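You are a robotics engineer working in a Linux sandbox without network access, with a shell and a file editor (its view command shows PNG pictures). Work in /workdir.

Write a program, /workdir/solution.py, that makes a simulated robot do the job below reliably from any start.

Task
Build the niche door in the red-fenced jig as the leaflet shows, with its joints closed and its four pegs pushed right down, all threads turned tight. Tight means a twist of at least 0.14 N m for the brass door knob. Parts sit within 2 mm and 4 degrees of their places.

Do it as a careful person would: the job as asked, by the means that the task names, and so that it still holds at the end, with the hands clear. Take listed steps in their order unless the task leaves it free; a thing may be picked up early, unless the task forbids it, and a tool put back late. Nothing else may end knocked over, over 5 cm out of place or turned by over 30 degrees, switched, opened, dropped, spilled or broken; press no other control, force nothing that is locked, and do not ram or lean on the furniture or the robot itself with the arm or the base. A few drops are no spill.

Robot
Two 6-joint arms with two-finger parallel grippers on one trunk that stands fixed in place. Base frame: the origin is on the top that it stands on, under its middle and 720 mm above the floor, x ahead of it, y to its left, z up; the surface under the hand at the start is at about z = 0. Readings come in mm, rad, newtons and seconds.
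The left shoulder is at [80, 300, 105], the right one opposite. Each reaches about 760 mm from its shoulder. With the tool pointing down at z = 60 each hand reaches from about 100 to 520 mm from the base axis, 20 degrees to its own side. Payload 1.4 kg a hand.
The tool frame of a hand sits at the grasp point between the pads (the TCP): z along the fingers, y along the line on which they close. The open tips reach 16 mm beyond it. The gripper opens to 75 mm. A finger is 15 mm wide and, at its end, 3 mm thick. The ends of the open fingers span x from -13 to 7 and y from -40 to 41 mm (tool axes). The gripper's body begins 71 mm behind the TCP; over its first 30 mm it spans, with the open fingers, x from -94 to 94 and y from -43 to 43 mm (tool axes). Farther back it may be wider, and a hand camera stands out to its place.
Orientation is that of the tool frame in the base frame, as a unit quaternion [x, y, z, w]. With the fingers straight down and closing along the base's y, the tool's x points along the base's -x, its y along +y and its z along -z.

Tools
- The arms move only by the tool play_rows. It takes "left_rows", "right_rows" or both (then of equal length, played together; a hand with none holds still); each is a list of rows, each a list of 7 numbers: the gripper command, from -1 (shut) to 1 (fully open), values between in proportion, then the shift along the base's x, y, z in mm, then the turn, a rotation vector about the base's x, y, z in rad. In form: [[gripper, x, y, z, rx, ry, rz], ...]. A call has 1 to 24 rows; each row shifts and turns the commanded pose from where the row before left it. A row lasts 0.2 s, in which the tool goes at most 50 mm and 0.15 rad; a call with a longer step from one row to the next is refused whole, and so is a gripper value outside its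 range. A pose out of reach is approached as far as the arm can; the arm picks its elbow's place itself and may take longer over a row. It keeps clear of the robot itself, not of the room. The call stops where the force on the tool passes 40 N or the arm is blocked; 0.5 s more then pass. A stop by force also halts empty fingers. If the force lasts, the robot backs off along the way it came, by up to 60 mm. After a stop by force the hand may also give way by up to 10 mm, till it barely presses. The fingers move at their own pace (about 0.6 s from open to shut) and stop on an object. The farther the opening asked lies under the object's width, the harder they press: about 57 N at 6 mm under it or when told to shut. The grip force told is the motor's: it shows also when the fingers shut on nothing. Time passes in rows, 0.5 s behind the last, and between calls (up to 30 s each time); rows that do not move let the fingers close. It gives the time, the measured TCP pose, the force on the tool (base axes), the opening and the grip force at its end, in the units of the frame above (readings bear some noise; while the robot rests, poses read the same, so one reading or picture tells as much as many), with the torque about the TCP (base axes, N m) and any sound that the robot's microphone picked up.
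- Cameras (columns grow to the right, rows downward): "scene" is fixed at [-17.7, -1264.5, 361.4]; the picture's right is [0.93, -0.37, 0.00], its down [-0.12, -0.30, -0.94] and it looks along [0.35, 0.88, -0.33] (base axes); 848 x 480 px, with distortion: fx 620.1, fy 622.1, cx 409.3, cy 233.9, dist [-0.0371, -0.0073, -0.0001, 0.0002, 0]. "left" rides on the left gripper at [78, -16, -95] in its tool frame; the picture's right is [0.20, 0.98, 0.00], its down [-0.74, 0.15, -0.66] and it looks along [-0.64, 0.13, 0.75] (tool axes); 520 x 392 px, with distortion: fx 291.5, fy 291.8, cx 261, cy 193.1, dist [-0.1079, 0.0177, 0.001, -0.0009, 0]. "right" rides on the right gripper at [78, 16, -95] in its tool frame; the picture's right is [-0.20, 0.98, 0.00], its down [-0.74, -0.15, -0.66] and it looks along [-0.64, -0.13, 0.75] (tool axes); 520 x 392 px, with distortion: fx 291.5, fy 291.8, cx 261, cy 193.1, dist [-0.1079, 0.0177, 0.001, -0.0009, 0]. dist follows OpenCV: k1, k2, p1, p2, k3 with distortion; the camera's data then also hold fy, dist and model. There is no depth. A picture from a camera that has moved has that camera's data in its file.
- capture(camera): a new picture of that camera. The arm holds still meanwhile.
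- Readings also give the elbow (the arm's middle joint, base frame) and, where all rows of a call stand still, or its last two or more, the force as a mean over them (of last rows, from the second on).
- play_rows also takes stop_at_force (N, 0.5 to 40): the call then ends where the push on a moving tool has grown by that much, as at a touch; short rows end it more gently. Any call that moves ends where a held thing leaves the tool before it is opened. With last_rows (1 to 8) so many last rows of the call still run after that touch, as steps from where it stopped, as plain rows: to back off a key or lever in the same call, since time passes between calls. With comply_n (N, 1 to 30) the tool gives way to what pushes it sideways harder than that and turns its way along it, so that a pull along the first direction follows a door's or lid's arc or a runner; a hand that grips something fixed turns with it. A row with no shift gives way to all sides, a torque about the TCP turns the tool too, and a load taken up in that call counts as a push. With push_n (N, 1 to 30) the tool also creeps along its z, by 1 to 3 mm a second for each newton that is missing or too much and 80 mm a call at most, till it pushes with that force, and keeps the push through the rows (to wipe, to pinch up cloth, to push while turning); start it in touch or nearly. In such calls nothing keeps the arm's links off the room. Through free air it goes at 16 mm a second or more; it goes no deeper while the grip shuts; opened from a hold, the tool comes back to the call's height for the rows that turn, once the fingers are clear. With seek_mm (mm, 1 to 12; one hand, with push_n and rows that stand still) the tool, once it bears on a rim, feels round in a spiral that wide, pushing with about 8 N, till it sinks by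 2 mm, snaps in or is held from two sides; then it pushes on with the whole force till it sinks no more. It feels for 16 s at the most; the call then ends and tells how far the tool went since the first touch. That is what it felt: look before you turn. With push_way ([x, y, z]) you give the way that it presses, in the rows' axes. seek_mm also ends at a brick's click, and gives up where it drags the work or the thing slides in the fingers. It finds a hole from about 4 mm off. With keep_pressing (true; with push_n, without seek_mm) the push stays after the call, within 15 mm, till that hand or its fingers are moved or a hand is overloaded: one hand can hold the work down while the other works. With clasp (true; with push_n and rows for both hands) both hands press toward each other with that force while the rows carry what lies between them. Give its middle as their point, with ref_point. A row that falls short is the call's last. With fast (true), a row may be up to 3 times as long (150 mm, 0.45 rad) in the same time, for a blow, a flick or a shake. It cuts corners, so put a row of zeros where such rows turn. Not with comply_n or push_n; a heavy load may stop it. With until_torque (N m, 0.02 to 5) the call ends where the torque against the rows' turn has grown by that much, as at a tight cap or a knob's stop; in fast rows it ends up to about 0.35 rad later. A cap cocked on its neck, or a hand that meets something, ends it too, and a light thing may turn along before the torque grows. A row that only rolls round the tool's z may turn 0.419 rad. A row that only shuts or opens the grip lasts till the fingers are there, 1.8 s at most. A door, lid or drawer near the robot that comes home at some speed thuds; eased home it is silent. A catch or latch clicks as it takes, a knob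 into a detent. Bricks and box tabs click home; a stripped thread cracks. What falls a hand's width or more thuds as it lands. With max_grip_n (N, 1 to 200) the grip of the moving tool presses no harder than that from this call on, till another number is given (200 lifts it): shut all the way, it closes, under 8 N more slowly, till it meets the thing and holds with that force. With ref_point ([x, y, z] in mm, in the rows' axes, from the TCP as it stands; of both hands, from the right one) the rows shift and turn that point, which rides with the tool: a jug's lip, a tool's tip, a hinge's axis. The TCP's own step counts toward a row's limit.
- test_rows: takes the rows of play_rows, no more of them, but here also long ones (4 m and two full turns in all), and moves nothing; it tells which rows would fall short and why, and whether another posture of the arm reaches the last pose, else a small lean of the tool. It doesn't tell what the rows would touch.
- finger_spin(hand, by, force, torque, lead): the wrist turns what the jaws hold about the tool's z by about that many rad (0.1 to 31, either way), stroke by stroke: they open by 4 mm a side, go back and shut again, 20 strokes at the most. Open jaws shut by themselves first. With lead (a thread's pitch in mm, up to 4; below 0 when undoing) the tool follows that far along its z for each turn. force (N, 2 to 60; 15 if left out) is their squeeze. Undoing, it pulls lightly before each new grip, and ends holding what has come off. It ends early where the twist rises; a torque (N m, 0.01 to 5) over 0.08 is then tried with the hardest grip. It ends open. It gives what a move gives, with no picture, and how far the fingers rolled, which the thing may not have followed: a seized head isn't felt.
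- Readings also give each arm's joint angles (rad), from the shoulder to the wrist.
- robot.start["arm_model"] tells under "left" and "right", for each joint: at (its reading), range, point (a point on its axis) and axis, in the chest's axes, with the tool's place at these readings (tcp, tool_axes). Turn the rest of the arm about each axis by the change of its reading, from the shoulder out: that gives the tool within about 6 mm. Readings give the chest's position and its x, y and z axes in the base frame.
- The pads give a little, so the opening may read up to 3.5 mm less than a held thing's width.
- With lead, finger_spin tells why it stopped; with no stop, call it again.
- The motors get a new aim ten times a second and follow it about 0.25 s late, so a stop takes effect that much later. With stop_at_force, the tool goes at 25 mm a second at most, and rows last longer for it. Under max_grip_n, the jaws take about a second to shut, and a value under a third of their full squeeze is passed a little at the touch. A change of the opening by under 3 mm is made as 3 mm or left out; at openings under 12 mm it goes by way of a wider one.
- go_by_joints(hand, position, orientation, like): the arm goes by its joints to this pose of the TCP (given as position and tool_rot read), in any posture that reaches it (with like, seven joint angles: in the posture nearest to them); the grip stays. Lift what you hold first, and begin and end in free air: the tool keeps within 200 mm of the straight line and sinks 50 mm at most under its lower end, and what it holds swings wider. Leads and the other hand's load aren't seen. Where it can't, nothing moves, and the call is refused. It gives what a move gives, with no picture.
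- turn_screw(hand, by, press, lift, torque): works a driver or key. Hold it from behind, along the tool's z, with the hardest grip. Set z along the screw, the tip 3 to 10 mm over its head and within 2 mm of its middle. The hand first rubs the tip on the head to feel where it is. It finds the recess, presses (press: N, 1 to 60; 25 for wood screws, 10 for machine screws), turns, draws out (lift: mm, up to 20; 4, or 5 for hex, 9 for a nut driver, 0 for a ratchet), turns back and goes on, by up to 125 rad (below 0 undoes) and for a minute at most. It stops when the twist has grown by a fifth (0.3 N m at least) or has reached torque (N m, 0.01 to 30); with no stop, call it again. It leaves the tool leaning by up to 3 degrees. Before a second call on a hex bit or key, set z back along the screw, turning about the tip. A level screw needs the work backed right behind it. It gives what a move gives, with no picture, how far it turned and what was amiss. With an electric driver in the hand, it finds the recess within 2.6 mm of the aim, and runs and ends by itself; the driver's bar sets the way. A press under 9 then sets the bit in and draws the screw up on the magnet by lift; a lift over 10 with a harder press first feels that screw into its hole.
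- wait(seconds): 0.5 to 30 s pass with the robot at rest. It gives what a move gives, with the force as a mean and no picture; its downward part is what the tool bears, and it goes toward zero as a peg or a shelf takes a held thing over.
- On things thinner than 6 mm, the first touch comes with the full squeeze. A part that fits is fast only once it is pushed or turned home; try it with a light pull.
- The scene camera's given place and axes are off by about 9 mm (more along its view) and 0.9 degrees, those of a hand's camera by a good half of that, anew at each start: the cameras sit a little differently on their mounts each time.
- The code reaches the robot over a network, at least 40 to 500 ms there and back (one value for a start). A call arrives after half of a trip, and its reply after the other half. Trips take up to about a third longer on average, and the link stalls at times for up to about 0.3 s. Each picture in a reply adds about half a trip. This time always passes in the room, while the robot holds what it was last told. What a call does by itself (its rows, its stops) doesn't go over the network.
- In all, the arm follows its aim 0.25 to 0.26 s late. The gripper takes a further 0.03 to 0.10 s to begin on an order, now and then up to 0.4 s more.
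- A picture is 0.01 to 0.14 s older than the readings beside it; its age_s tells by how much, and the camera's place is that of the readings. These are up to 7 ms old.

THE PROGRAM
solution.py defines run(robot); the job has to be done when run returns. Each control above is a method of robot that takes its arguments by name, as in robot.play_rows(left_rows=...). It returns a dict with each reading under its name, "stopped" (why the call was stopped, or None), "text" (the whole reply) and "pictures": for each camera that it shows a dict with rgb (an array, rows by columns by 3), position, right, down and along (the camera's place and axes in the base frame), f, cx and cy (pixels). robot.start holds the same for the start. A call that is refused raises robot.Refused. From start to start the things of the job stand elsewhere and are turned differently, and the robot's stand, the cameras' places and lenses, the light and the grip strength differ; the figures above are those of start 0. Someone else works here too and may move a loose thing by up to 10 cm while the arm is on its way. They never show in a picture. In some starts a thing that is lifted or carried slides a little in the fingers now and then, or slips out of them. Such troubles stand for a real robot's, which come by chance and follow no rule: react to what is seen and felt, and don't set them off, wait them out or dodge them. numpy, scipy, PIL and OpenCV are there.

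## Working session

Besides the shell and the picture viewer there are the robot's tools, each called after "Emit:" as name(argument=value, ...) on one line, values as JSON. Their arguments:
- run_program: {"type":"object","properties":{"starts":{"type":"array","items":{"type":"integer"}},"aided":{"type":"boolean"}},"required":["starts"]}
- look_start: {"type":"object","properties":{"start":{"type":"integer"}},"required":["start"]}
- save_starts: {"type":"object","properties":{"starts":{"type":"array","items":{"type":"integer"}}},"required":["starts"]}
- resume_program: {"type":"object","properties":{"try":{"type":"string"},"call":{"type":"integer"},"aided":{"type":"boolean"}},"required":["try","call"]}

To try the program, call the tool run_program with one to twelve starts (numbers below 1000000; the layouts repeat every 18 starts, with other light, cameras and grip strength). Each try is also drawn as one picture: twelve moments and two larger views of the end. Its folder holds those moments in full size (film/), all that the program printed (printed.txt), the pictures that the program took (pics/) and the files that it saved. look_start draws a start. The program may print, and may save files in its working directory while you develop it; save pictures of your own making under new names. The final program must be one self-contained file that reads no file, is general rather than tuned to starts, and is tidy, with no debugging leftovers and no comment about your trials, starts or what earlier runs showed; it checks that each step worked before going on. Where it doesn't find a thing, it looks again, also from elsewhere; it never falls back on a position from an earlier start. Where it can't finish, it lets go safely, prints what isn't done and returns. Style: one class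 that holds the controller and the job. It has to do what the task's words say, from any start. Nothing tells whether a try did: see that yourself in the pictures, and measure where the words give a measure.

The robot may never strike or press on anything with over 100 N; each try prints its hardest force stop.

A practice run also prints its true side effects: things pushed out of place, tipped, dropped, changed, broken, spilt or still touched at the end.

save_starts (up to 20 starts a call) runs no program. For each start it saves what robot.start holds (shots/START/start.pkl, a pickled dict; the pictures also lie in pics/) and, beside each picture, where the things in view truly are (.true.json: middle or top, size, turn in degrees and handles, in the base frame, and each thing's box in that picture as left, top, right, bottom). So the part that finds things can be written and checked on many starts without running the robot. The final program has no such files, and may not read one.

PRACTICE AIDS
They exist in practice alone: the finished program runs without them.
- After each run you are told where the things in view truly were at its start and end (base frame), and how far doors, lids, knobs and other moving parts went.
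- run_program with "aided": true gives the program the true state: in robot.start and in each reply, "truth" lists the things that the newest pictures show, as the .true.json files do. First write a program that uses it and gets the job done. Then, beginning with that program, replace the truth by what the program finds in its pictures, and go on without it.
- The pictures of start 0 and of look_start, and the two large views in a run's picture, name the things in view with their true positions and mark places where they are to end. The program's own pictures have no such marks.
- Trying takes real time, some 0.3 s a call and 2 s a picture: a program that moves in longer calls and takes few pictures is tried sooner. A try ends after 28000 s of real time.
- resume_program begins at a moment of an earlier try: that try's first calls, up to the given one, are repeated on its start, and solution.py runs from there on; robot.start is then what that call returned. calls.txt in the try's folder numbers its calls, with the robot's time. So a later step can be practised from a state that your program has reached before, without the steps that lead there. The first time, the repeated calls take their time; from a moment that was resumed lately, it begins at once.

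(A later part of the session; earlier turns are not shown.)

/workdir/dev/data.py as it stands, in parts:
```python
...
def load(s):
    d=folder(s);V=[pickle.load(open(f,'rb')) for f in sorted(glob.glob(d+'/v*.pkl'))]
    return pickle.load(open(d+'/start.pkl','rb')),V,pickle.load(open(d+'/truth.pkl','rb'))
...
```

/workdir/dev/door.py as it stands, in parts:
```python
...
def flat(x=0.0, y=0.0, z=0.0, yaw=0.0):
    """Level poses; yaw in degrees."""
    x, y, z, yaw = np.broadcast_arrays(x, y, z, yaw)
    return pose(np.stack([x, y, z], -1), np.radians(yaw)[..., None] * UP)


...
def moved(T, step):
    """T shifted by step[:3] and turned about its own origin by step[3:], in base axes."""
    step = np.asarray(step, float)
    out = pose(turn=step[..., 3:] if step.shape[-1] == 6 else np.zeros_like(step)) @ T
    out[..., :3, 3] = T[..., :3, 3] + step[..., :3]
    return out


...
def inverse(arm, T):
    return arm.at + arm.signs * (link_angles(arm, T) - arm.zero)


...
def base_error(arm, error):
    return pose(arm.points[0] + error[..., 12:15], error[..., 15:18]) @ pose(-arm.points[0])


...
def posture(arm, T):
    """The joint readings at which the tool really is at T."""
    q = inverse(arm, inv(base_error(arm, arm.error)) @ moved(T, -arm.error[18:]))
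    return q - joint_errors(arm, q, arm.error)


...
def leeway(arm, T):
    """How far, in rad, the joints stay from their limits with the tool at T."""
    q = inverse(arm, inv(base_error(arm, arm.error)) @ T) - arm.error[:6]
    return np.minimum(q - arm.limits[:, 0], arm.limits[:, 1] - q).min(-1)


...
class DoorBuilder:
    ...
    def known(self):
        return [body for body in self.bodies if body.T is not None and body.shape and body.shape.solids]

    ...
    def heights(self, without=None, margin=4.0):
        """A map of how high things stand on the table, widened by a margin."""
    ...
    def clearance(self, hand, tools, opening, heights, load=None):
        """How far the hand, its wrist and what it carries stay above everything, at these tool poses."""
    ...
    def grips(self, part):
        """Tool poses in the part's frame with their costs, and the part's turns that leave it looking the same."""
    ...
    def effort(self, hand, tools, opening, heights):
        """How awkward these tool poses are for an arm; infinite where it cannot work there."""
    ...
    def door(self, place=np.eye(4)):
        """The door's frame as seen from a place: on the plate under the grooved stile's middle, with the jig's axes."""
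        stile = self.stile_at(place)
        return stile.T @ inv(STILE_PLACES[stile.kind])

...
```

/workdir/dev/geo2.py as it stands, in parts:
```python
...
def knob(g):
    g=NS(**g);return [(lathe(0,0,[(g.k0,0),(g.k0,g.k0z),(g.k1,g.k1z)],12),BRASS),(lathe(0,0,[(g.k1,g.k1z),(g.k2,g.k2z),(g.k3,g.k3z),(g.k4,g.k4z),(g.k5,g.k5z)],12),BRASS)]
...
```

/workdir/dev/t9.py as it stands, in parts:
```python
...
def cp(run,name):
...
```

```bash
cd /workdir; grep -n "checkpoint\|left at\|pushed to\|Trying\|^plan \|^hold\|search\|found\|apart" runs/031_start44/log.txt | cut -c1-200 | head -60; grep -n -B6 -A3 "no free way" runs/031_start44/log.txt | cut -c1-220; tail -22 runs/031_start44/log.txt | cut -c1-220
```

```text
153:checkpoint rail1 call 47
154:plan rail [ 540.2  -302.01    0.09  -33.25] right cost 5.0 goal 0 rest None take [-61.16   0.    25.31   0.   -35.     0.  ] 1.6 s
166:Trying again: the right arm has no free way.
167:checkpoint rail1_1 call 58
171:hold rail True [-0.2 -0.2 -0.7  0.1 -0.1  0.3]
179:plan rail [ 441.73 -265.93    0.02  -30.28] right cost 5.0 goal 0 rest None take [-61.16   0.    25.31   0.   -35.     0.  ] 0.6 s
189:Trying again: the right arm was stopped: stopped in row 7 (right hand): the held thing left the tool; the commanded pose is now the measured one.
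190:checkpoint rail1_2 call 77
191:search rail [ 439. -267.  177.]
211:found [ 366. -272.    0.   -0.    0.  159.]
212:plan rail [ 366.29 -272.04    0.01  158.78] right cost 7.6 goal None rest [ 305.     48.71   12.   -150.  ] take [  1.56  -0.    25.37   0.   -10.   180.  ] 0.5 s
223:hold rail True [-0.8  0.1 -0.5  0.1  0.2  0.1]
232:plan rail [ 303.52   48.41   12.   -149.81] left cost 2.8 goal 0 rest None take [ 1.87  0.   22.82  0.   12.    0.  ] 0.0 s
253:hold rail True [-0.7 -0.   0.6 -0.  -0.   0.1]
287:left at [-0.2  0.2 -0.  -0.  -0.  -0.2]
292:checkpoint rail2 call 152
293:plan rail [ 236.36 -310.95    0.04 -177.72] right cost 2.2 goal 0 rest None take [  1.56  -0.    25.37   0.   -10.   180.  ] 0.0 s
301:Trying again: the right arm was stopped: out of reach.
302:checkpoint rail2_1 call 159
304:plan rail [ 236.49 -311.21    0.05 -177.66] right cost 2.2 goal 0 rest None take [  1.56  -0.    25.37   0.   -10.   180.  ] 0.0 s
311:Trying again: the right arm was stopped: out of reach.
312:checkpoint rail2_2 call 166
314:plan rail [ 236.29 -311.08    0.05 -177.74] right cost 2.2 goal 0 rest None take [  1.56  -0.    25.37   0.   -10.   180.  ] 0.0 s
318:Trying again: the right arm was stopped: out of reach.
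319:checkpoint rail2_3 call 170
321:plan rail [ 236.48 -310.94    0.05 -177.74] right cost 2.2 goal 0 rest None take [  1.56  -0.    25.37   0.   -10.   180.  ] 0.0 s
326:Trying again: the right arm was stopped: out of reach.
327:checkpoint rail2_4 call 175
329:plan rail [ 236.26 -311.15    0.05 -177.67] right cost 2.2 goal 0 rest None take [  1.56  -0.    25.37   0.   -10.   180.  ] 0.0 s
333:Trying again: the right arm was stopped: out of reach.
334:checkpoint rail2_5 call 179
336:plan rail [ 235.98 -311.23    0.06 -177.71] right cost 2.1 goal 0 rest None take [  1.56  -0.    25.37   0.   -10.   180.  ] 0.0 s
340:Trying again: the right arm was stopped: out of reach.
160-#53 look r dtool [-0.3  -0.3   0.35  0.08  0.07  0.02] [('rail', 199, 0.75)]
161-#54 t132.8 r n1 g0.73 d[ 0.38  0.16 -4.02 -0.18  0.14 -0.01]  -> [ 482.9 -269.2   21.2] F[-0.9 -0.3  0.1] w64.7 
162-#55 t133.7 r n1 g0.73 d[ 0.74 -0.35  1.26  0.03 -0.58  0.02]  -> [ 484.8 -269.3   21.3] F[ 0.6  0.3 -0.2] w64.7 
163-#56 t134.7 r n1 g0.73 d[-0.69 -0.28  1.2   0.04  0.08  0.03]  -> [ 484.4 -269.7   21.8] F[ 0.   1.  -0.9] w64.7 
164-#57 t136.4 r n1 g-1.00 d[0. 0. 0. 0. 0. 0.] {'max_grip_n': 200} -> [ 483.4 -269.    21.8] F[0.6 0.2 0.5] w44.2 
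165-#58 t137.6 r n2 g-1.00 d[ 0.06 -0.12 20.03  0.   -0.   -0.  ]  -> [ 479.3 -270.1   35.4] F[-0.3 -0.6 -1.8] w44.2 
166:Trying again: the right arm has no free way.
167-checkpoint rail1_1 call 58
168-#59 t139.0 r n3 g-1.00 d[ 0.07 -0.15 25.03  0.   -0.   -0.  ]  -> [ 478.8 -269.7   60.8] F[-0.2  0.6 -1.7] w44.2 
169-#60 t141.6 r n9 g-1.00 d[-94.23  29.36 -24.     0.1   -1.23   3.32]  -> [ 385.5 -240.3   42. ] F[ 0.2  0.8 -0.2] w44.2 
#172 t359.8 r n4 g0.73 d[  2.07   0.92 -32.5   -0.1   -0.22  -0.04]  -> [ 231.3 -314.3   61.7] F[-0.8 -0.2 -0.8] w65.3 
#173 look r dtool [-0.05  0.26  0.02  0.    0.01  0.05] [('jig', 19, 0.84), ('stud', 115, 0.98), ('rail', 131, 0.99)]
#174 t361.3 r n1 g0.73 d[-2.42  0.42 -6.33 -0.01  0.36  0.08]  -> [ 229.  -313.4   56.8] F[ 0.3  0.9 -0.4] w65.3 
#175 t362.2 r n3 g0.73 d[ -0.4   -0.39 -27.42  -0.13   0.12   0.2 ]  -> [ 229.1 -313.3   56.6] F[-0.3  0.4 -0.1] w65.3 
Trying again: the right arm was stopped: out of reach.
checkpoint rail2_4 call 175
#176 t363.8 r n4 g0.73 d[ 0.4  -0.1  38.36  0.    0.   -0.  ]  -> [ 228.7 -312.    94.1] F[ 0.4 -0.9 -0.7] w65.3 
plan rail [ 236.26 -311.15    0.05 -177.67] right cost 2.2 goal 0 rest None take [  1.56  -0.    25.37   0.   -10.   180.  ] 0.0 s
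#177 t365.4 r n4 g0.73 d[  0.24  -1.76 -33.71   0.24  -0.21   0.01]  -> [ 230.2 -314.7   62. ] F[ 1.  -0.4  0.5] w65.3 
#178 look r dtool [-0.01  0.35 -0.1   0.04 -0.01  0.07] [('jig', 19, 0.89), ('stud', 116, 0.9), ('rail', 132, 1.0)]
#179 t366.9 r n1 g0.73 d[-1.58  0.58 -6.5  -0.05  0.25  0.  ]  -> [ 229.6 -313.9   58.3] F[ 0.4 -0.8  0.8] w65.3 
Trying again: the right arm was stopped: out of reach.
checkpoint rail2_5 call 179
#180 t368.5 r n4 g0.73 d[ 0.38 -0.1  36.7   0.    0.   -0.  ]  -> [ 229.3 -314.2   94.3] F[-1.3 -0.1 -0.4] w65.3 
plan rail [ 235.98 -311.23    0.06 -177.71] right cost 2.1 goal 0 rest None take [  1.56  -0.    25.37   0.   -10.   180.  ] 0.0 s
#181 t370.1 r n4 g0.73 d[ -0.63   0.24 -33.83  -0.02   0.14  -0.08]  -> [ 230.5 -314.8   61.8] F[-0.1  0.8  0.1] w65.3 
#182 look r dtool [-0.12  0.17 -0.08 -0.04 -0.03  0.1 ] [('jig', 19, 0.84), ('stud', 115, 0.98), ('rail', 132, 0.98)]
#183 t371.6 r n1 g0.73 d[-1.53  1.   -6.29  0.01  0.27 -0.06]  -> [ 228.7 -314.7   58.5] F[-0.3  0.3  0.4] w65.3 
Trying again: the right arm was stopped: out of reach.
#184 t373.2 r n4 g0.73 d[ 0.38 -0.1  36.6   0.    0.   -0.  ]  -> [ 227.7 -314.3   93.1] F[-0.2 -0.1 -0.9] w65.3 
#185 t378.9 r n24 g0.73 d[-131.44 -185.43   39.19    1.25    3.65  -82.27]  -> [  97.3 -498.2  133.4] F[-0.1  0.9 -0.3] w65.3 
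#186 t379.8 r n1 g0.73 d[0. 0. 0. 0. 0. 0.]  -> [  97.2 -498.4  133.5] F[-0.3  0.3 -0.1] w65.3 
```

```bash
cd /workdir; tail -22 runs/031_start43/log.txt | cut -c1-200; echo; tail -18 runs/031_start46/log.txt | cut -c1-200; grep -n "checkpoint\|left at\|pushed to\|Trying\|^plan \|^hold\|search\|found\|apart\|^slat" runs/031_start46/log.txt | cut -c1-160 | head -50; cat dev/t9.py | head -30
```

```text
#536 look l dtool [ 0.7  -0.2   0.3  -0.11 -0.1  -0.  ] [('jig', 258, 1.0), ('groo', 135, 0.96), ('stud', 200, 0.95), ('knob', 22, 0.55), ('leaf', 98, 0.67), ('rail', 45, 1.0), ('slat', 227, 0.97), ('
#537 t983.8 l n24 g-0.97 d[-48.72 253.47 -17.45  -0.88  16.16  76.53]  -> [205.  444.9 139.2] F[ 0.2 -0.6 -0.7] w0.0 
#538 t986.6 l n11 g-0.97 d[-105.38   43.51   -6.43   -6.47    3.19   33.45]  -> [100.3 488.9 132.6] F[-0.4 -0.9 -0.1] w0.0 
#539 t992.0 r n24 g-0.97 d[316.5  201.69   8.38  -8.17  -8.28  72.1 ]  -> [ 404.  -309.6  139. ] F[-1.7  0.8 -1. ] w0.0 
#540 t997.3 r n23 g-0.97 d[-217.56  472.42   15.37    7.5    -9.82   68.56]  -> [189.  163.8 155.6] F[1.  0.5 0.1] w0.0 
      weak [('rail', 94, 0.22), ('peg', 27, 0.4)]
#541 look r dtool [ 0.31 -0.4  -0.04  0.05  0.08 -0.02] [('jig', 308, 0.9), ('groo', 189, 0.92), ('leaf', 61, 0.88), ('rail', 69, 1.0), ('slat', 272, 0.78), ('slat', 222, 0.99), ('slat', 285, 0.95), (
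peg [-0.4  0.1 -0.4 -0.  -0.   0.1]
checkpoint knob call 541
Trying again: no knob could be taken.
checkpoint knob_1 call 541
Trying again: no knob could be taken.
checkpoint knob_2 call 541
Trying again: no knob could be taken.
checkpoint knob_3 call 541
Trying again: no knob could be taken.
checkpoint knob_4 call 541
Trying again: no knob could be taken.
checkpoint knob_5 call 541
Trying again: no knob could be taken.
#542 t1008.6 r n24 g-0.97 d[ 211.51 -493.63  -15.74   -7.55   10.44  -71.6 ]  -> [ 400.8 -330.2  138.4] F[-1.7 -0.5 -1.8] w0.0 
#543 t1013.8 r n23 g-0.97 d[-310.8  -183.03   -7.83    8.32    7.76  -68.87]  -> [  90.5 -514.8  132.2] F[ 0.9 -0.6 -0.3] w0.0 

#684 t1217.2 l n24 g-0.97 d[ 324.61 -211.67   -3.23    6.06  -16.51  -90.1 ]  -> [420.1 297.5 132.9] F[-1.5  0.  -1.2] w0.0 
#685 t1222.0 l n21 g-0.97 d[-189.12 -451.78    6.27  -11.4   -13.24  -78.83]  -> [ 233.6 -152.2  140.3] F[-0.2 -0.5  0. ] w0.0 
#686 look l dtool [ 0.75 -0.15  0.63 -0.   -0.15 -0.02] [('jig', 135, 0.97), ('stud', 200, 0.95), ('leaf', 54, 1.0), ('rail', 57, 1.0), ('rail', 32, 0.97), ('slat', 190, 0.56), ('slat', 265, 1.0), ('p
peg [-0.1 -0.1 -0.2 -0.  -0.  59.7]
checkpoint knob call 686
Trying again: no knob could be taken.
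checkpoint knob_1 call 686
Trying again: no knob could be taken.
checkpoint knob_2 call 686
Trying again: no knob could be taken.
checkpoint knob_3 call 686
Trying again: no knob could be taken.
checkpoint knob_4 call 686
Trying again: no knob could be taken.
checkpoint knob_5 call 686
Trying again: no knob could be taken.
#687 t1232.3 l n24 g-0.97 d[162.02 510.25  -8.01  11.69  16.03  90.42]  -> [396.8 352.6 130.2] F[ 0.  -0.1  0.8] w0.0 
#688 t1237.2 l n21 g-0.97 d[-297.89  149.65    1.6    -6.52   13.95   78.17]  -> [ 96.7 507.2 132.4] F[-0.5  1.   0. ] w0.0 
142:checkpoint rail1 call 48
143:plan rail [ 246.89 -498.63   -0.    -26.73] right cost 0.9 goal 0 rest None take [-0.   0.  24.5  0.  -0.   0. ] 0.0 s
154:hold rail True [-0.4 -0.2 -1.7 -0.  -0.3  0.1]
186:left at [-0.  -0.3 -0.  -0.   0.   0. ]
190:checkpoint rail2 call 81
191:plan rail [ 328.23 -679.74   -0.17 -137.25] right cost 1.2 goal 0 rest None take [  0.   -0.   24.5   0.   -0.  180. ] 0.0 s
206:hold rail True [-1.2 -0.1  0.4 -0.  -0.1 -0. ]
235:left at [-0.3 -0.7 -0.  -0.   0.  -0. ]
242:checkpoint slat1 call 117
243:plan slat [297.13  57.14   0.12 -13.35] right cost 0.9 goal 0 rest None take [-0.   0.  18.8  0.  -0.   0. ] 0.0 s
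257:hold slat True [ 0.2  0.  -1.1  0.3  0.1  0.2]
306:left at [  0.2 -23.1  -0.   -0.   -0.   -0.6]
322:pushed to [ 0.1  0.5  0.  -0.   0.   0.1]
328:slat [-0.4  0.7  0.  -0.   0.   0. ]
329:checkpoint slat2 call 171
330:plan slat [296.43 340.75   0.06 -91.67] left cost 5.6 goal None rest [215.  70.   0. -30.] take [-0.   0.  18.8  0.  -0.   0. ] 1.2 s
345:hold slat True [ 1.2  0.1 -1.   0.1  0.1 -0.3]
355:plan slat [215.31  69.92   0.04 -30.03] right cost 0.6 goal 0 rest None take [-0.   0.  18.8  0.  -0.   0. ] 0.0 s
373:hold slat True [ 1.8  0.1 -0.9  0.1 -0.2 -0.1]
498:left at [ -0.1 -19.8   0.   -0.   -0.   -0.7]
515:pushed to [ 0.   1.1  0.  -0.  -0.  -0. ]
520:slat [-0.3  7.5  0.1 -0.  -0.   0.1]
521:checkpoint slat2_1 call 290
536:pushed to [ 0.2  1.   0.  -0.  -0.   0. ]
541:slat [-0.3  7.5  0.1 -0.  -0.   0.1]
542:checkpoint slat2_2 call 304
556:pushed to [ 0.1  1.   0.  -0.  -0.  -0. ]
561:slat [-0.2  7.5  0.1 -0.  -0.   0.1]
562:checkpoint slat2_3 call 317
576:pushed to [ 0.   1.1  0.  -0.  -0.   0. ]
581:slat [-0.4  7.5  0.1 -0.  -0.   0. ]
582:checkpoint slat2_4 call 330
596:pushed to [ 0.1  1.1  0.  -0.  -0.  -0. ]
601:slat [-0.2  7.5  0.1 -0.  -0.   0. ]
602:checkpoint slat2_5 call 343
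616:pushed to [ 0.1  1.1  0.  -0.  -0.   0. ]
621:slat [-0.1  1.1  0.  -0.  -0.   0.1]
622:checkpoint slat3 call 356
623:plan slat [394.15 267.65  -0.05 -92.11] left cost 5.6 goal None rest [215.  70.   0. -30.] take [-0.   0.  18.8  0.  -0.   0. ] 1.0 s
640:hold slat True [-0.1  0.1 -1.5  0.3  0.  -0. ]
648:plan slat [216.23  69.79   0.05 -29.83] right cost 0.6 goal 0 rest None take [-0.   0.  18.8  0.  -0.   0. ] 0.0 s
666:hold slat True [ 0.4  0.1 -0.3  0.3 -0.3  0. ]
743:left at [  0.5 -19.6   0.   -0.   -0.   -0.4]
763:pushed to [ 0.6  1.5  0.1 -0.  -0.  -0.1]
768:slat [ 0.8  1.5  0.1 -0.  -0.   0. ]
769:checkpoint studdedstile call 449
770:plan studded stile [ 269.47 -391.44    0.09   -0.6 ] right cost 0.6 goal 0 rest None take [-0.   0.  19.8  0.  -0.   0. ] 0.0 s
783:hold studded stile True [ 0.8 -0.   0.2  0.   0.2 -0. ]
843:left at [  1.9 -17.5   0.   -0.   -0.    0.3]
859:pushed to [ 0.3  0.6  0.   0.  -0.   0. ]
from devbot import *
import glob
def cp(run,name):
    d=glob.glob(f'/workdir/runs/{run:03d}_*')[0] if isinstance(run,int) else '/workdir/runs/'+run
    b=DoorBuilder.__new__(DoorBuilder);n,s=pickle.load(open(f'{d}/cp_{name}.pkl','rb'));b.__dict__.update(s)
    for p in b.bodies:
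        if p.kind in SHAPES: p.shape=SHAPES[p.kind]
        p.last=getattr(p,'last',None)
    def view(k):
        h,l,r=pickle.load(open(f'{d}/v{k:03d}.pkl','rb'));return b.make_view(h,l,r)
    return b,view
if __name__=='__main__':
    b,view=cp(23,'peg1');ims=[]
    for k,box_ in((379,(200,100,330,230)),(250,(230,260,360,350))):
        v=view(k);im=v.lens['rgb'].copy();x0,y0,x1,y1=box_
        big=cv2.resize(np.clip((im[y0:y1,x0:x1]/255.)**.7*255,0,255).astype(np.uint8),(780,780*(y1-y0)//(x1-x0)),interpolation=cv2.INTER_CUBIC);m=cv2.resize(v.free[y0:y1,x0:x1],big.shape[1::-1],interpolation=cv2.INTER_NEAREST)
        big[cv2.Canny((m*255).astype(np.uint8),50,100)>0]=(255,255,0);ims.append(np.pad(big,((0,780-len(big)),(0,0),(0,0))))
    save(ims)
```

```bash
cd /workdir/dev; export OMP_NUM_THREADS=1 OPENBLAS_NUM_THREADS=1; cat > t27.py <<'EOF'
from t9 import *
def calls(run):
    f=open(f'/workdir/runs/{run}/calls.pkl','rb');out={}
    while True:
        try: n,name,k,r=pickle.load(f);out[n]=(name,k,r)
        except EOFError: return out
if __name__=='__main__':
    c=calls('031_start44')
    for n in (159,175,179): print(c[n][2]['text'][:420].replace('\n',' | '),c[n][2]['right_joint angles'])
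    for run in ('031_start43','031_start46'):
        b,view=cp(run,'knob');print(run,six(b.knob.T),'leaflet',None if b.leaflet.T is None else six(b.leaflet.T),b.table_span)
        g=b.grips(b.knob);H=b.heights(b.knob);takes=b.knob.T@g.ways[:,None]@g.poses
        for h in HANDS:
            arm=b.arms[h];print(h,'pitch',g.pitch);print(' lee',np.minimum(leeway(arm,takes),leeway(arm,moved(takes,35*UP))).max(0).round(2));print(' clr',b.clearance(h,takes,50,H).max(0).round(1));print(' eff',b.effort(h,takes,50,H).min(0).round(1))
EOF
python t27.py
```

```text
clock: 344.4 | left_position: [101.4, 489.6, 129.1] | left_tool_rot: [-0.653, 0.757, 0.016, -0.009] | left_ft_force: [-0.6, -1.8, 0.3] | left_torque: [-0.01, 0.0, 0.0] | left_grip_width: 0.0 | left_grip_force: 37.6 | left_joint angles: [-1.344, -0.134, 0.0, 1.934, 1.339, 1.606, 0.079] | left_elbow: [56.9, 285.0, 367.1] | right_position: [229.3, -313.6, 56.7] | right_tool_rot: [-0.023, 0.998, -0.007, 0.066] | right_ft_force: [0.1, 0.7, -0. [-0.051, -0.328, 0.0, 2.356, 0.981, 1.574, -0.098]
clock: 362.2 | left_position: [101.4, 489.9, 129.3] | left_tool_rot: [-0.653, 0.757, 0.016, -0.009] | left_ft_force: [-0.6, -1.0, 0.9] | left_torque: [0.02, -0.01, 0.03] | left_grip_width: 0.0 | left_grip_force: 38.1 | left_joint angles: [-1.344, -0.133, 0.0, 1.932, 1.339, 1.606, 0.079] | left_elbow: [56.9, 285.0, 367.1] | right_position: [229.1, -313.3, 56.6] | right_tool_rot: [-0.022, 0.998, -0.01, 0.064] | right_ft_force: [-0.3, 0.4, - [-0.045, -0.325, 0.0, 2.354, 0.983, 1.581, -0.089]
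clock: 366.9 | left_position: [101.4, 490.1, 129.2] | left_tool_rot: [-0.653, 0.757, 0.016, -0.009] | left_ft_force: [-0.9, 0.0, 0.5] | left_torque: [0.04, -0.03, 0.01] | left_grip_width: 0.0 | left_grip_force: 38.3 | left_joint angles: [-1.344, -0.133, 0.0, 1.932, 1.339, 1.606, 0.079] | left_elbow: [56.9, 285.0, 367.1] | right_position: [229.6, -313.9, 58.3] | right_tool_rot: [-0.023, 0.997, -0.007, 0.067] | right_ft_force: [0.4, -0.8, 0 [-0.054, -0.328, 0.0, 2.349, 0.986, 1.574, -0.099]
031_start43 [ 526.14 -330.39   -0.04   -0.      0.      1.14] leaflet [553.99  92.56   0.1   -0.01  -0.05  -2.52] [np.float64(-396.3411446501891), np.float64(571.6502542460427)]
left pitch [  0   8  16  24  32  40  47 -10 -20 -50  50  90 105 120]
 lee [-0.31 -0.31 -0.31 -0.31 -0.31 -0.31 -0.31 -0.31 -0.31 -0.31 -0.31 -0.31 -0.31 -0.31]
 clr [   8.8    8.7    8.7    8.7    8.7    8.7    4.1    8.8    8.8   13.2   10.6  -49.5  -73.4 -101.7]
 eff [inf inf inf inf inf inf inf inf inf inf inf inf inf inf]
right pitch [  0   8  16  24  32  40  47 -10 -20 -50  50  90 105 120]
 lee [ 0.24  0.27  0.55  0.79  1.03  1.17  1.04  0.35  0.43  0.5   1.08  0.72  0.17 -0.63]
 clr [   8.8    8.7    8.7    8.7    8.7    8.7    4.1    8.8    8.8   13.2   10.6  -49.5  -73.4 -101.7]
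 eff [0.6 0.5 0.3 0.3 0.3 0.3 0.3 0.4 0.3 0.3 0.3 inf inf inf]
031_start46 [ 673.36 -478.29   -0.02   -0.01    0.     -2.21] leaflet [ 526.34 -232.71    0.2    -0.01   -0.03   10.71] [np.float64(-679.5230493596683), np.float64(340.71989045846624)]
left pitch [  0   8  16  24  32  40  47 -10 -20 -50  50  90 105 120]
 lee [-0.31 -0.31 -0.31 -0.31 -0.31 -0.31 -0.31 -0.31 -0.31 -0.31 -0.31 -0.31 -0.31 -0.31]
 clr [   8.8    8.8    8.8    8.8    8.8    8.8    4.1    8.8    8.8   13.3   10.6  -49.4  -73.3 -101.7]
 eff [inf inf inf inf inf inf inf inf inf inf inf inf inf inf]
right pitch [  0   8  16  24  32  40  47 -10 -20 -50  50  90 105 120]
 lee [-0.31 -0.31 -0.31 -0.31 -0.31 -0.31  0.34 -0.31 -0.31 -0.31 -0.31  0.95  0.54  0.06]
 clr [   8.8    8.8    8.8    8.8    8.8    8.8    4.1    8.8    8.8   13.3   10.6  -49.4  -73.3 -101.7]
 eff [inf inf inf inf inf inf inf inf inf inf inf inf inf inf]
```

```bash
cd /workdir/dev; export OMP_NUM_THREADS=1 OPENBLAS_NUM_THREADS=1; cat > t28.py <<'EOF'
from t27 import *
c=calls('031_start44')
for n in (159,175,179): print([l for l in c[n][2]['text'].split('\n') if 'reach' in l or 'row' in l])
b,view=cp('031_start43','knob');place=flat(0,-195,19)
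turns=place@flat(yaw=np.arange(0,360,15));sw=-120
goals=b.door(place)@np.stack([moved(turns,18*UP),turns@flat(yaw=sw/2),turns@flat(yaw=sw)],1)
g=b.grips(b.knob);H=b.heights(b.knob)
for h in HANDS:
    t=goals@g.poses[0];arm=b.arms[h]
    print(h,np.minimum(leeway(arm,t),leeway(arm,moved(t,35*UP))).min(1).round(2));print(b.clearance(h,t,36,H).min(1).round(0))
for p in b.known(): print(p.kind,six(p.T).round(1))
b,view=cp('031_start46','knob');g=b.grips(b.knob);H=b.heights(b.knob);takes=b.knob.T@g.ways[:,None]@g.poses
arm=b.arms['right'];t=takes[:,6];print(leeway(arm,t).round(2),leeway(arm,moved(t,35*UP)).round(2),b.clearance('right',t,50,H).round(0),sep='\n')
EOF
python t28.py
```

```text
["right hand out of reach, approached as far as the arm can: row 1 (row 1: the arm would meet the robot's body; short by 9.0 mm and 0.0 rad)"]
["right hand out of reach, approached as far as the arm can: row 1 (row 1: the arm would meet the robot's body; short by 9.0 mm and 0.0 rad)"]
["right hand out of reach, approached as far as the arm can: row 1 (row 1: the arm would meet the robot's body; short by 3.0 mm and 0.0 rad)"]
left [-0.02  0.01  0.03  0.04  0.03  0.03 -0.14 -0.43 -0.72 -1.01 -0.86 -0.57 -0.72 -1.01 -0.86 -0.57 -0.72 -1.01 -0.86 -0.57 -0.28 -0.05 -0.05 -0.04]
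[9. 9. 9. 9. 9. 9. 9. 9. 9. 9. 9. 9. 9. 9. 9. 9. 9. 9. 9. 9. 9. 9. 9. 9.]
right [-0.98 -0.69 -0.41 -0.3  -0.3  -0.3  -0.14 -0.09 -0.09 -0.05 -0.06 -0.09 -0.09 -0.32 -0.6  -0.89 -0.98 -0.69 -0.6  -0.89 -0.98 -0.69 -0.6  -0.89]
[9. 9. 9. 9. 9. 9. 9. 9. 9. 9. 9. 9. 9. 9. 9. 9. 9. 9. 9. 9. 9. 9. 9. 9.]
jig [345.  229.6   0.    0.    0.   -0.3]
grooved stile [344.  230.2  12.1  -0.2   0.  179.7]
studded stile [343.7  34.8  11.7  -0.   -0.   -0.3]
knob [ 526.1 -330.4   -0.    -0.     0.     1.1]
leaflet [554.   92.6   0.1  -0.   -0.   -2.5]
rail [446.2 129.4  11.7  -0.1  -0.1  89.8]
rail [241.3 133.9  11.8   0.    0.1 -90.2]
slat [343.5  85.8  11.8   0.1  -0.   -0.2]
slat [343.7 185.7  12.    0.1  -0.   -0.3]
slat [343.6 135.8  11.8   0.1  -0.   -0.3]
peg [447.2 222.7  13.5   0.2   0.  -15.1]
peg [241.  225.1  13.1   0.2   0.  -15.5]
peg [240.3  42.   13.3  -0.   -0.   -0.2]
peg [446.6  40.4  13.6   0.   -0.  -45.6]
[ 0.4   0.2  -0.31 -0.31 -0.31 -0.31 -0.36 -0.52 -0.63 -0.82 -0.99 -1.14 -0.86 -0.7  -0.64 -0.54 -0.38 -0.31 -0.31 -0.31 -0.31  0.16  0.39  0.45]
[ 0.28  0.02 -0.31 -0.31 -0.31 -0.31 -0.41 -0.57 -0.67 -0.82 -0.99 -1.14 -0.86 -0.75 -0.69 -0.59 -0.43 -0.31 -0.31 -0.31 -0.31 -0.05  0.26  0.34]
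[ -81.    4.    4.    4.    4.    4.    4.    4.    4.    4.    4.    4.    4.    4. -211. -229. -261. -261. -261. -261. -209. -159. -133. -107.]
```

```bash
cd /workdir/dev; export OMP_NUM_THREADS=1 OPENBLAS_NUM_THREADS=1; cat > t28.py <<'EOF'
from t27 import *
for run in ('031_start43','031_start47','031_start52'):
    b,view=cp(run,'knob');place=flat(0,-195,19)
    turns=place@flat(yaw=np.arange(0,360,15));sw=-120
    goals=b.door(place)@np.stack([moved(turns,18*UP),turns@flat(yaw=sw/2),turns@flat(yaw=sw)],1)
    g=b.grips(b.knob)
    arm=b.arms['left'];t=goals[3]@g.poses[0];t=np.vstack([t,moved(t,35*UP)])
    print(run,np.degrees(arm.error[:6]).round(1),arm.error[6:12],t[:,2,3].round())
    print((inverse(arm,inv(base_error(arm,arm.error))@t)-arm.error[:6]).round(2)[[0,1,3]]);print(posture(arm,t).round(2)[[0,1,3]])
print(arm.limits.T)
EOF
python t28.py
```

```text
031_start43 [ 0.1 -0.1  0.5 -4.9 -1.3  0.3] [0.   0.   0.   0.01 0.01 0.  ] [ 74.  56.  56. 109.  91.  91.]
[[0.62 0.54 1.36 1.33 1.59 1.4 ]
 [0.68 0.7  1.18 1.35 1.58 0.41]
 [0.62 0.53 1.23 1.47 1.59 1.4 ]]
[[0.62 0.53 1.36 1.33 1.59 1.4 ]
 [0.68 0.69 1.18 1.35 1.58 0.41]
 [0.62 0.53 1.23 1.47 1.59 1.4 ]]
031_start47 [ 0.4  0.5  0.7  0.3  0.7 -0.4] [0.   0.   0.   0.01 0.01 0.  ] [ 74.  56.  56. 109.  91.  91.]
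[[0.64 0.45 1.48 1.21 1.55 1.43]
 [0.7  0.6  1.31 1.22 1.55 0.45]
 [0.63 0.44 1.35 1.34 1.55 1.43]]
[[0.64 0.44 1.47 1.21 1.55 1.43]
 [0.7  0.59 1.31 1.22 1.55 0.45]
 [0.63 0.44 1.34 1.34 1.55 1.43]]
031_start52 [ 0.1  0.2  0.9 -3.7  0.3 -1.4] [0.   0.   0.   0.01 0.01 0.  ] [ 74.  56.  56. 109.  91.  91.]
[[0.61 0.5  1.41 1.29 1.55 1.42]
 [0.68 0.66 1.24 1.31 1.55 0.44]
 [0.61 0.5  1.28 1.43 1.55 1.42]]
[[0.61 0.49 1.4  1.29 1.55 1.42]
 [0.68 0.65 1.23 1.31 1.55 0.44]
 [0.61 0.49 1.27 1.43 1.55 1.42]]
[[-2.58 -1.54  0.54 -1.54  0.03 -2.06]
 [ 3.02  2.06  3.05  1.54  3.11  2.06]]
```

```bash
cd /workdir; sed -n 510,521p runs/031_start46/log.txt | cut -c1-260; cat dev/show.py | head -20; python dev/show.py 31 46 286 290 356 2>&1 | tail -3
```

```text
  lean [0 0 0] [ 0 10  0] 0.0 [ 0.1  4.2  0.9  1.2  0.  -0.2]
#284 t495.4 r n9 g-0.97 d[ -8.14 -48.95  -5.72 -10.01   1.82  -0.05]  -> [ 337.3 -196.8   32. ] F[-0.9  0.4 -0.4] w0.0 
  lean [ 0 -6  0] [0 0 0] 0.0 [-2.1 -4.9 -0.3  0.3  0.5 -0. ]
#285 t496.8 r n3 g-0.97 d[ 0.03 -2.16 50.09 -0.01  0.    0.01]  -> [ 336.3 -198.    80. ] F[-0.2 -0.5 -1. ] w0.0 
#286 look r dtool [ 0.09  0.21 -0.1  -0.   -0.    0.09] [('jig', 60, 0.58), ('groo', 76, 0.95), ('stud', 123, 0.94), ('leaf', 24, 1.0), ('rail', 50, 0.92), ('slat', 273, 0.99), ('slat', 177, 0.97)]
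pushed to [ 0.   1.1  0.  -0.  -0.  -0. ]
#287 t502.3 r n16 g-0.97 d[-85.54 -21.07  87.59   7.72 -30.61  28.88]  -> [ 253.4 -222.1  169.6] F[-0.5 -0.4  1.4] w0.0 
#288 look r dtool [-0.12 -0.21  0.31 -0.05  0.01 -0.14] [('jig', 278, 0.92), ('groo', 173, 0.98), ('stud', 101, 0.88), ('knob', 21, 0.9), ('leaf', 78, 1.0), ('rail', 27, 1.0), ('rail', 203, 0.9), ('slat', 373, 0.58), ('slat', 262, 0.84), ('slat', 225, 0.98), (
#289 t510.8 r n10 g-0.97 d[-43.19  10.95  -9.46  -7.72   8.03  30.86]  -> [ 209.3 -211.6  159.3] F[-0.3 -0.9 -1. ] w0.0 
#290 look r dtool [-0.45 -0.64  0.25 -0.09 -0.04 -0.06] [('jig', 264, 0.71), ('groo', 140, 0.96), ('leaf', 24, 0.96), ('rail', 138, 0.95), ('rail', 229, 0.87), ('slat', 378, 0.58), ('slat', 242, 0.83), ('slat', 211, 0.96), ('peg', 32, 0.81)]
slat [-0.3  7.5  0.1 -0.  -0.   0.1]
checkpoint slat2_1 call 290
import sys,glob,cv2,numpy as np
d=glob.glob(f'/workdir/runs/{int(sys.argv[1]):03d}_start{sys.argv[2]}*')[0];ims=[]
for n in sys.argv[3:]:
    im=cv2.imread(f'{d}/o{int(n):03d}.jpg').copy();cv2.putText(im,n,(5,25),0,.9,(0,255,255),2);ims.append(im)
c=min(2,len(ims)) if len(ims)<5 else 3
if c==3: ims=[cv2.resize(i,(520,392),interpolation=cv2.INTER_AREA) for i in ims]
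while len(ims)%c: ims.append(ims[0]*0)
cv2.imwrite('/workdir/out/a.png',np.vstack([np.hstack(ims[i:i+c]) for i in range(0,len(ims),c)]))
```

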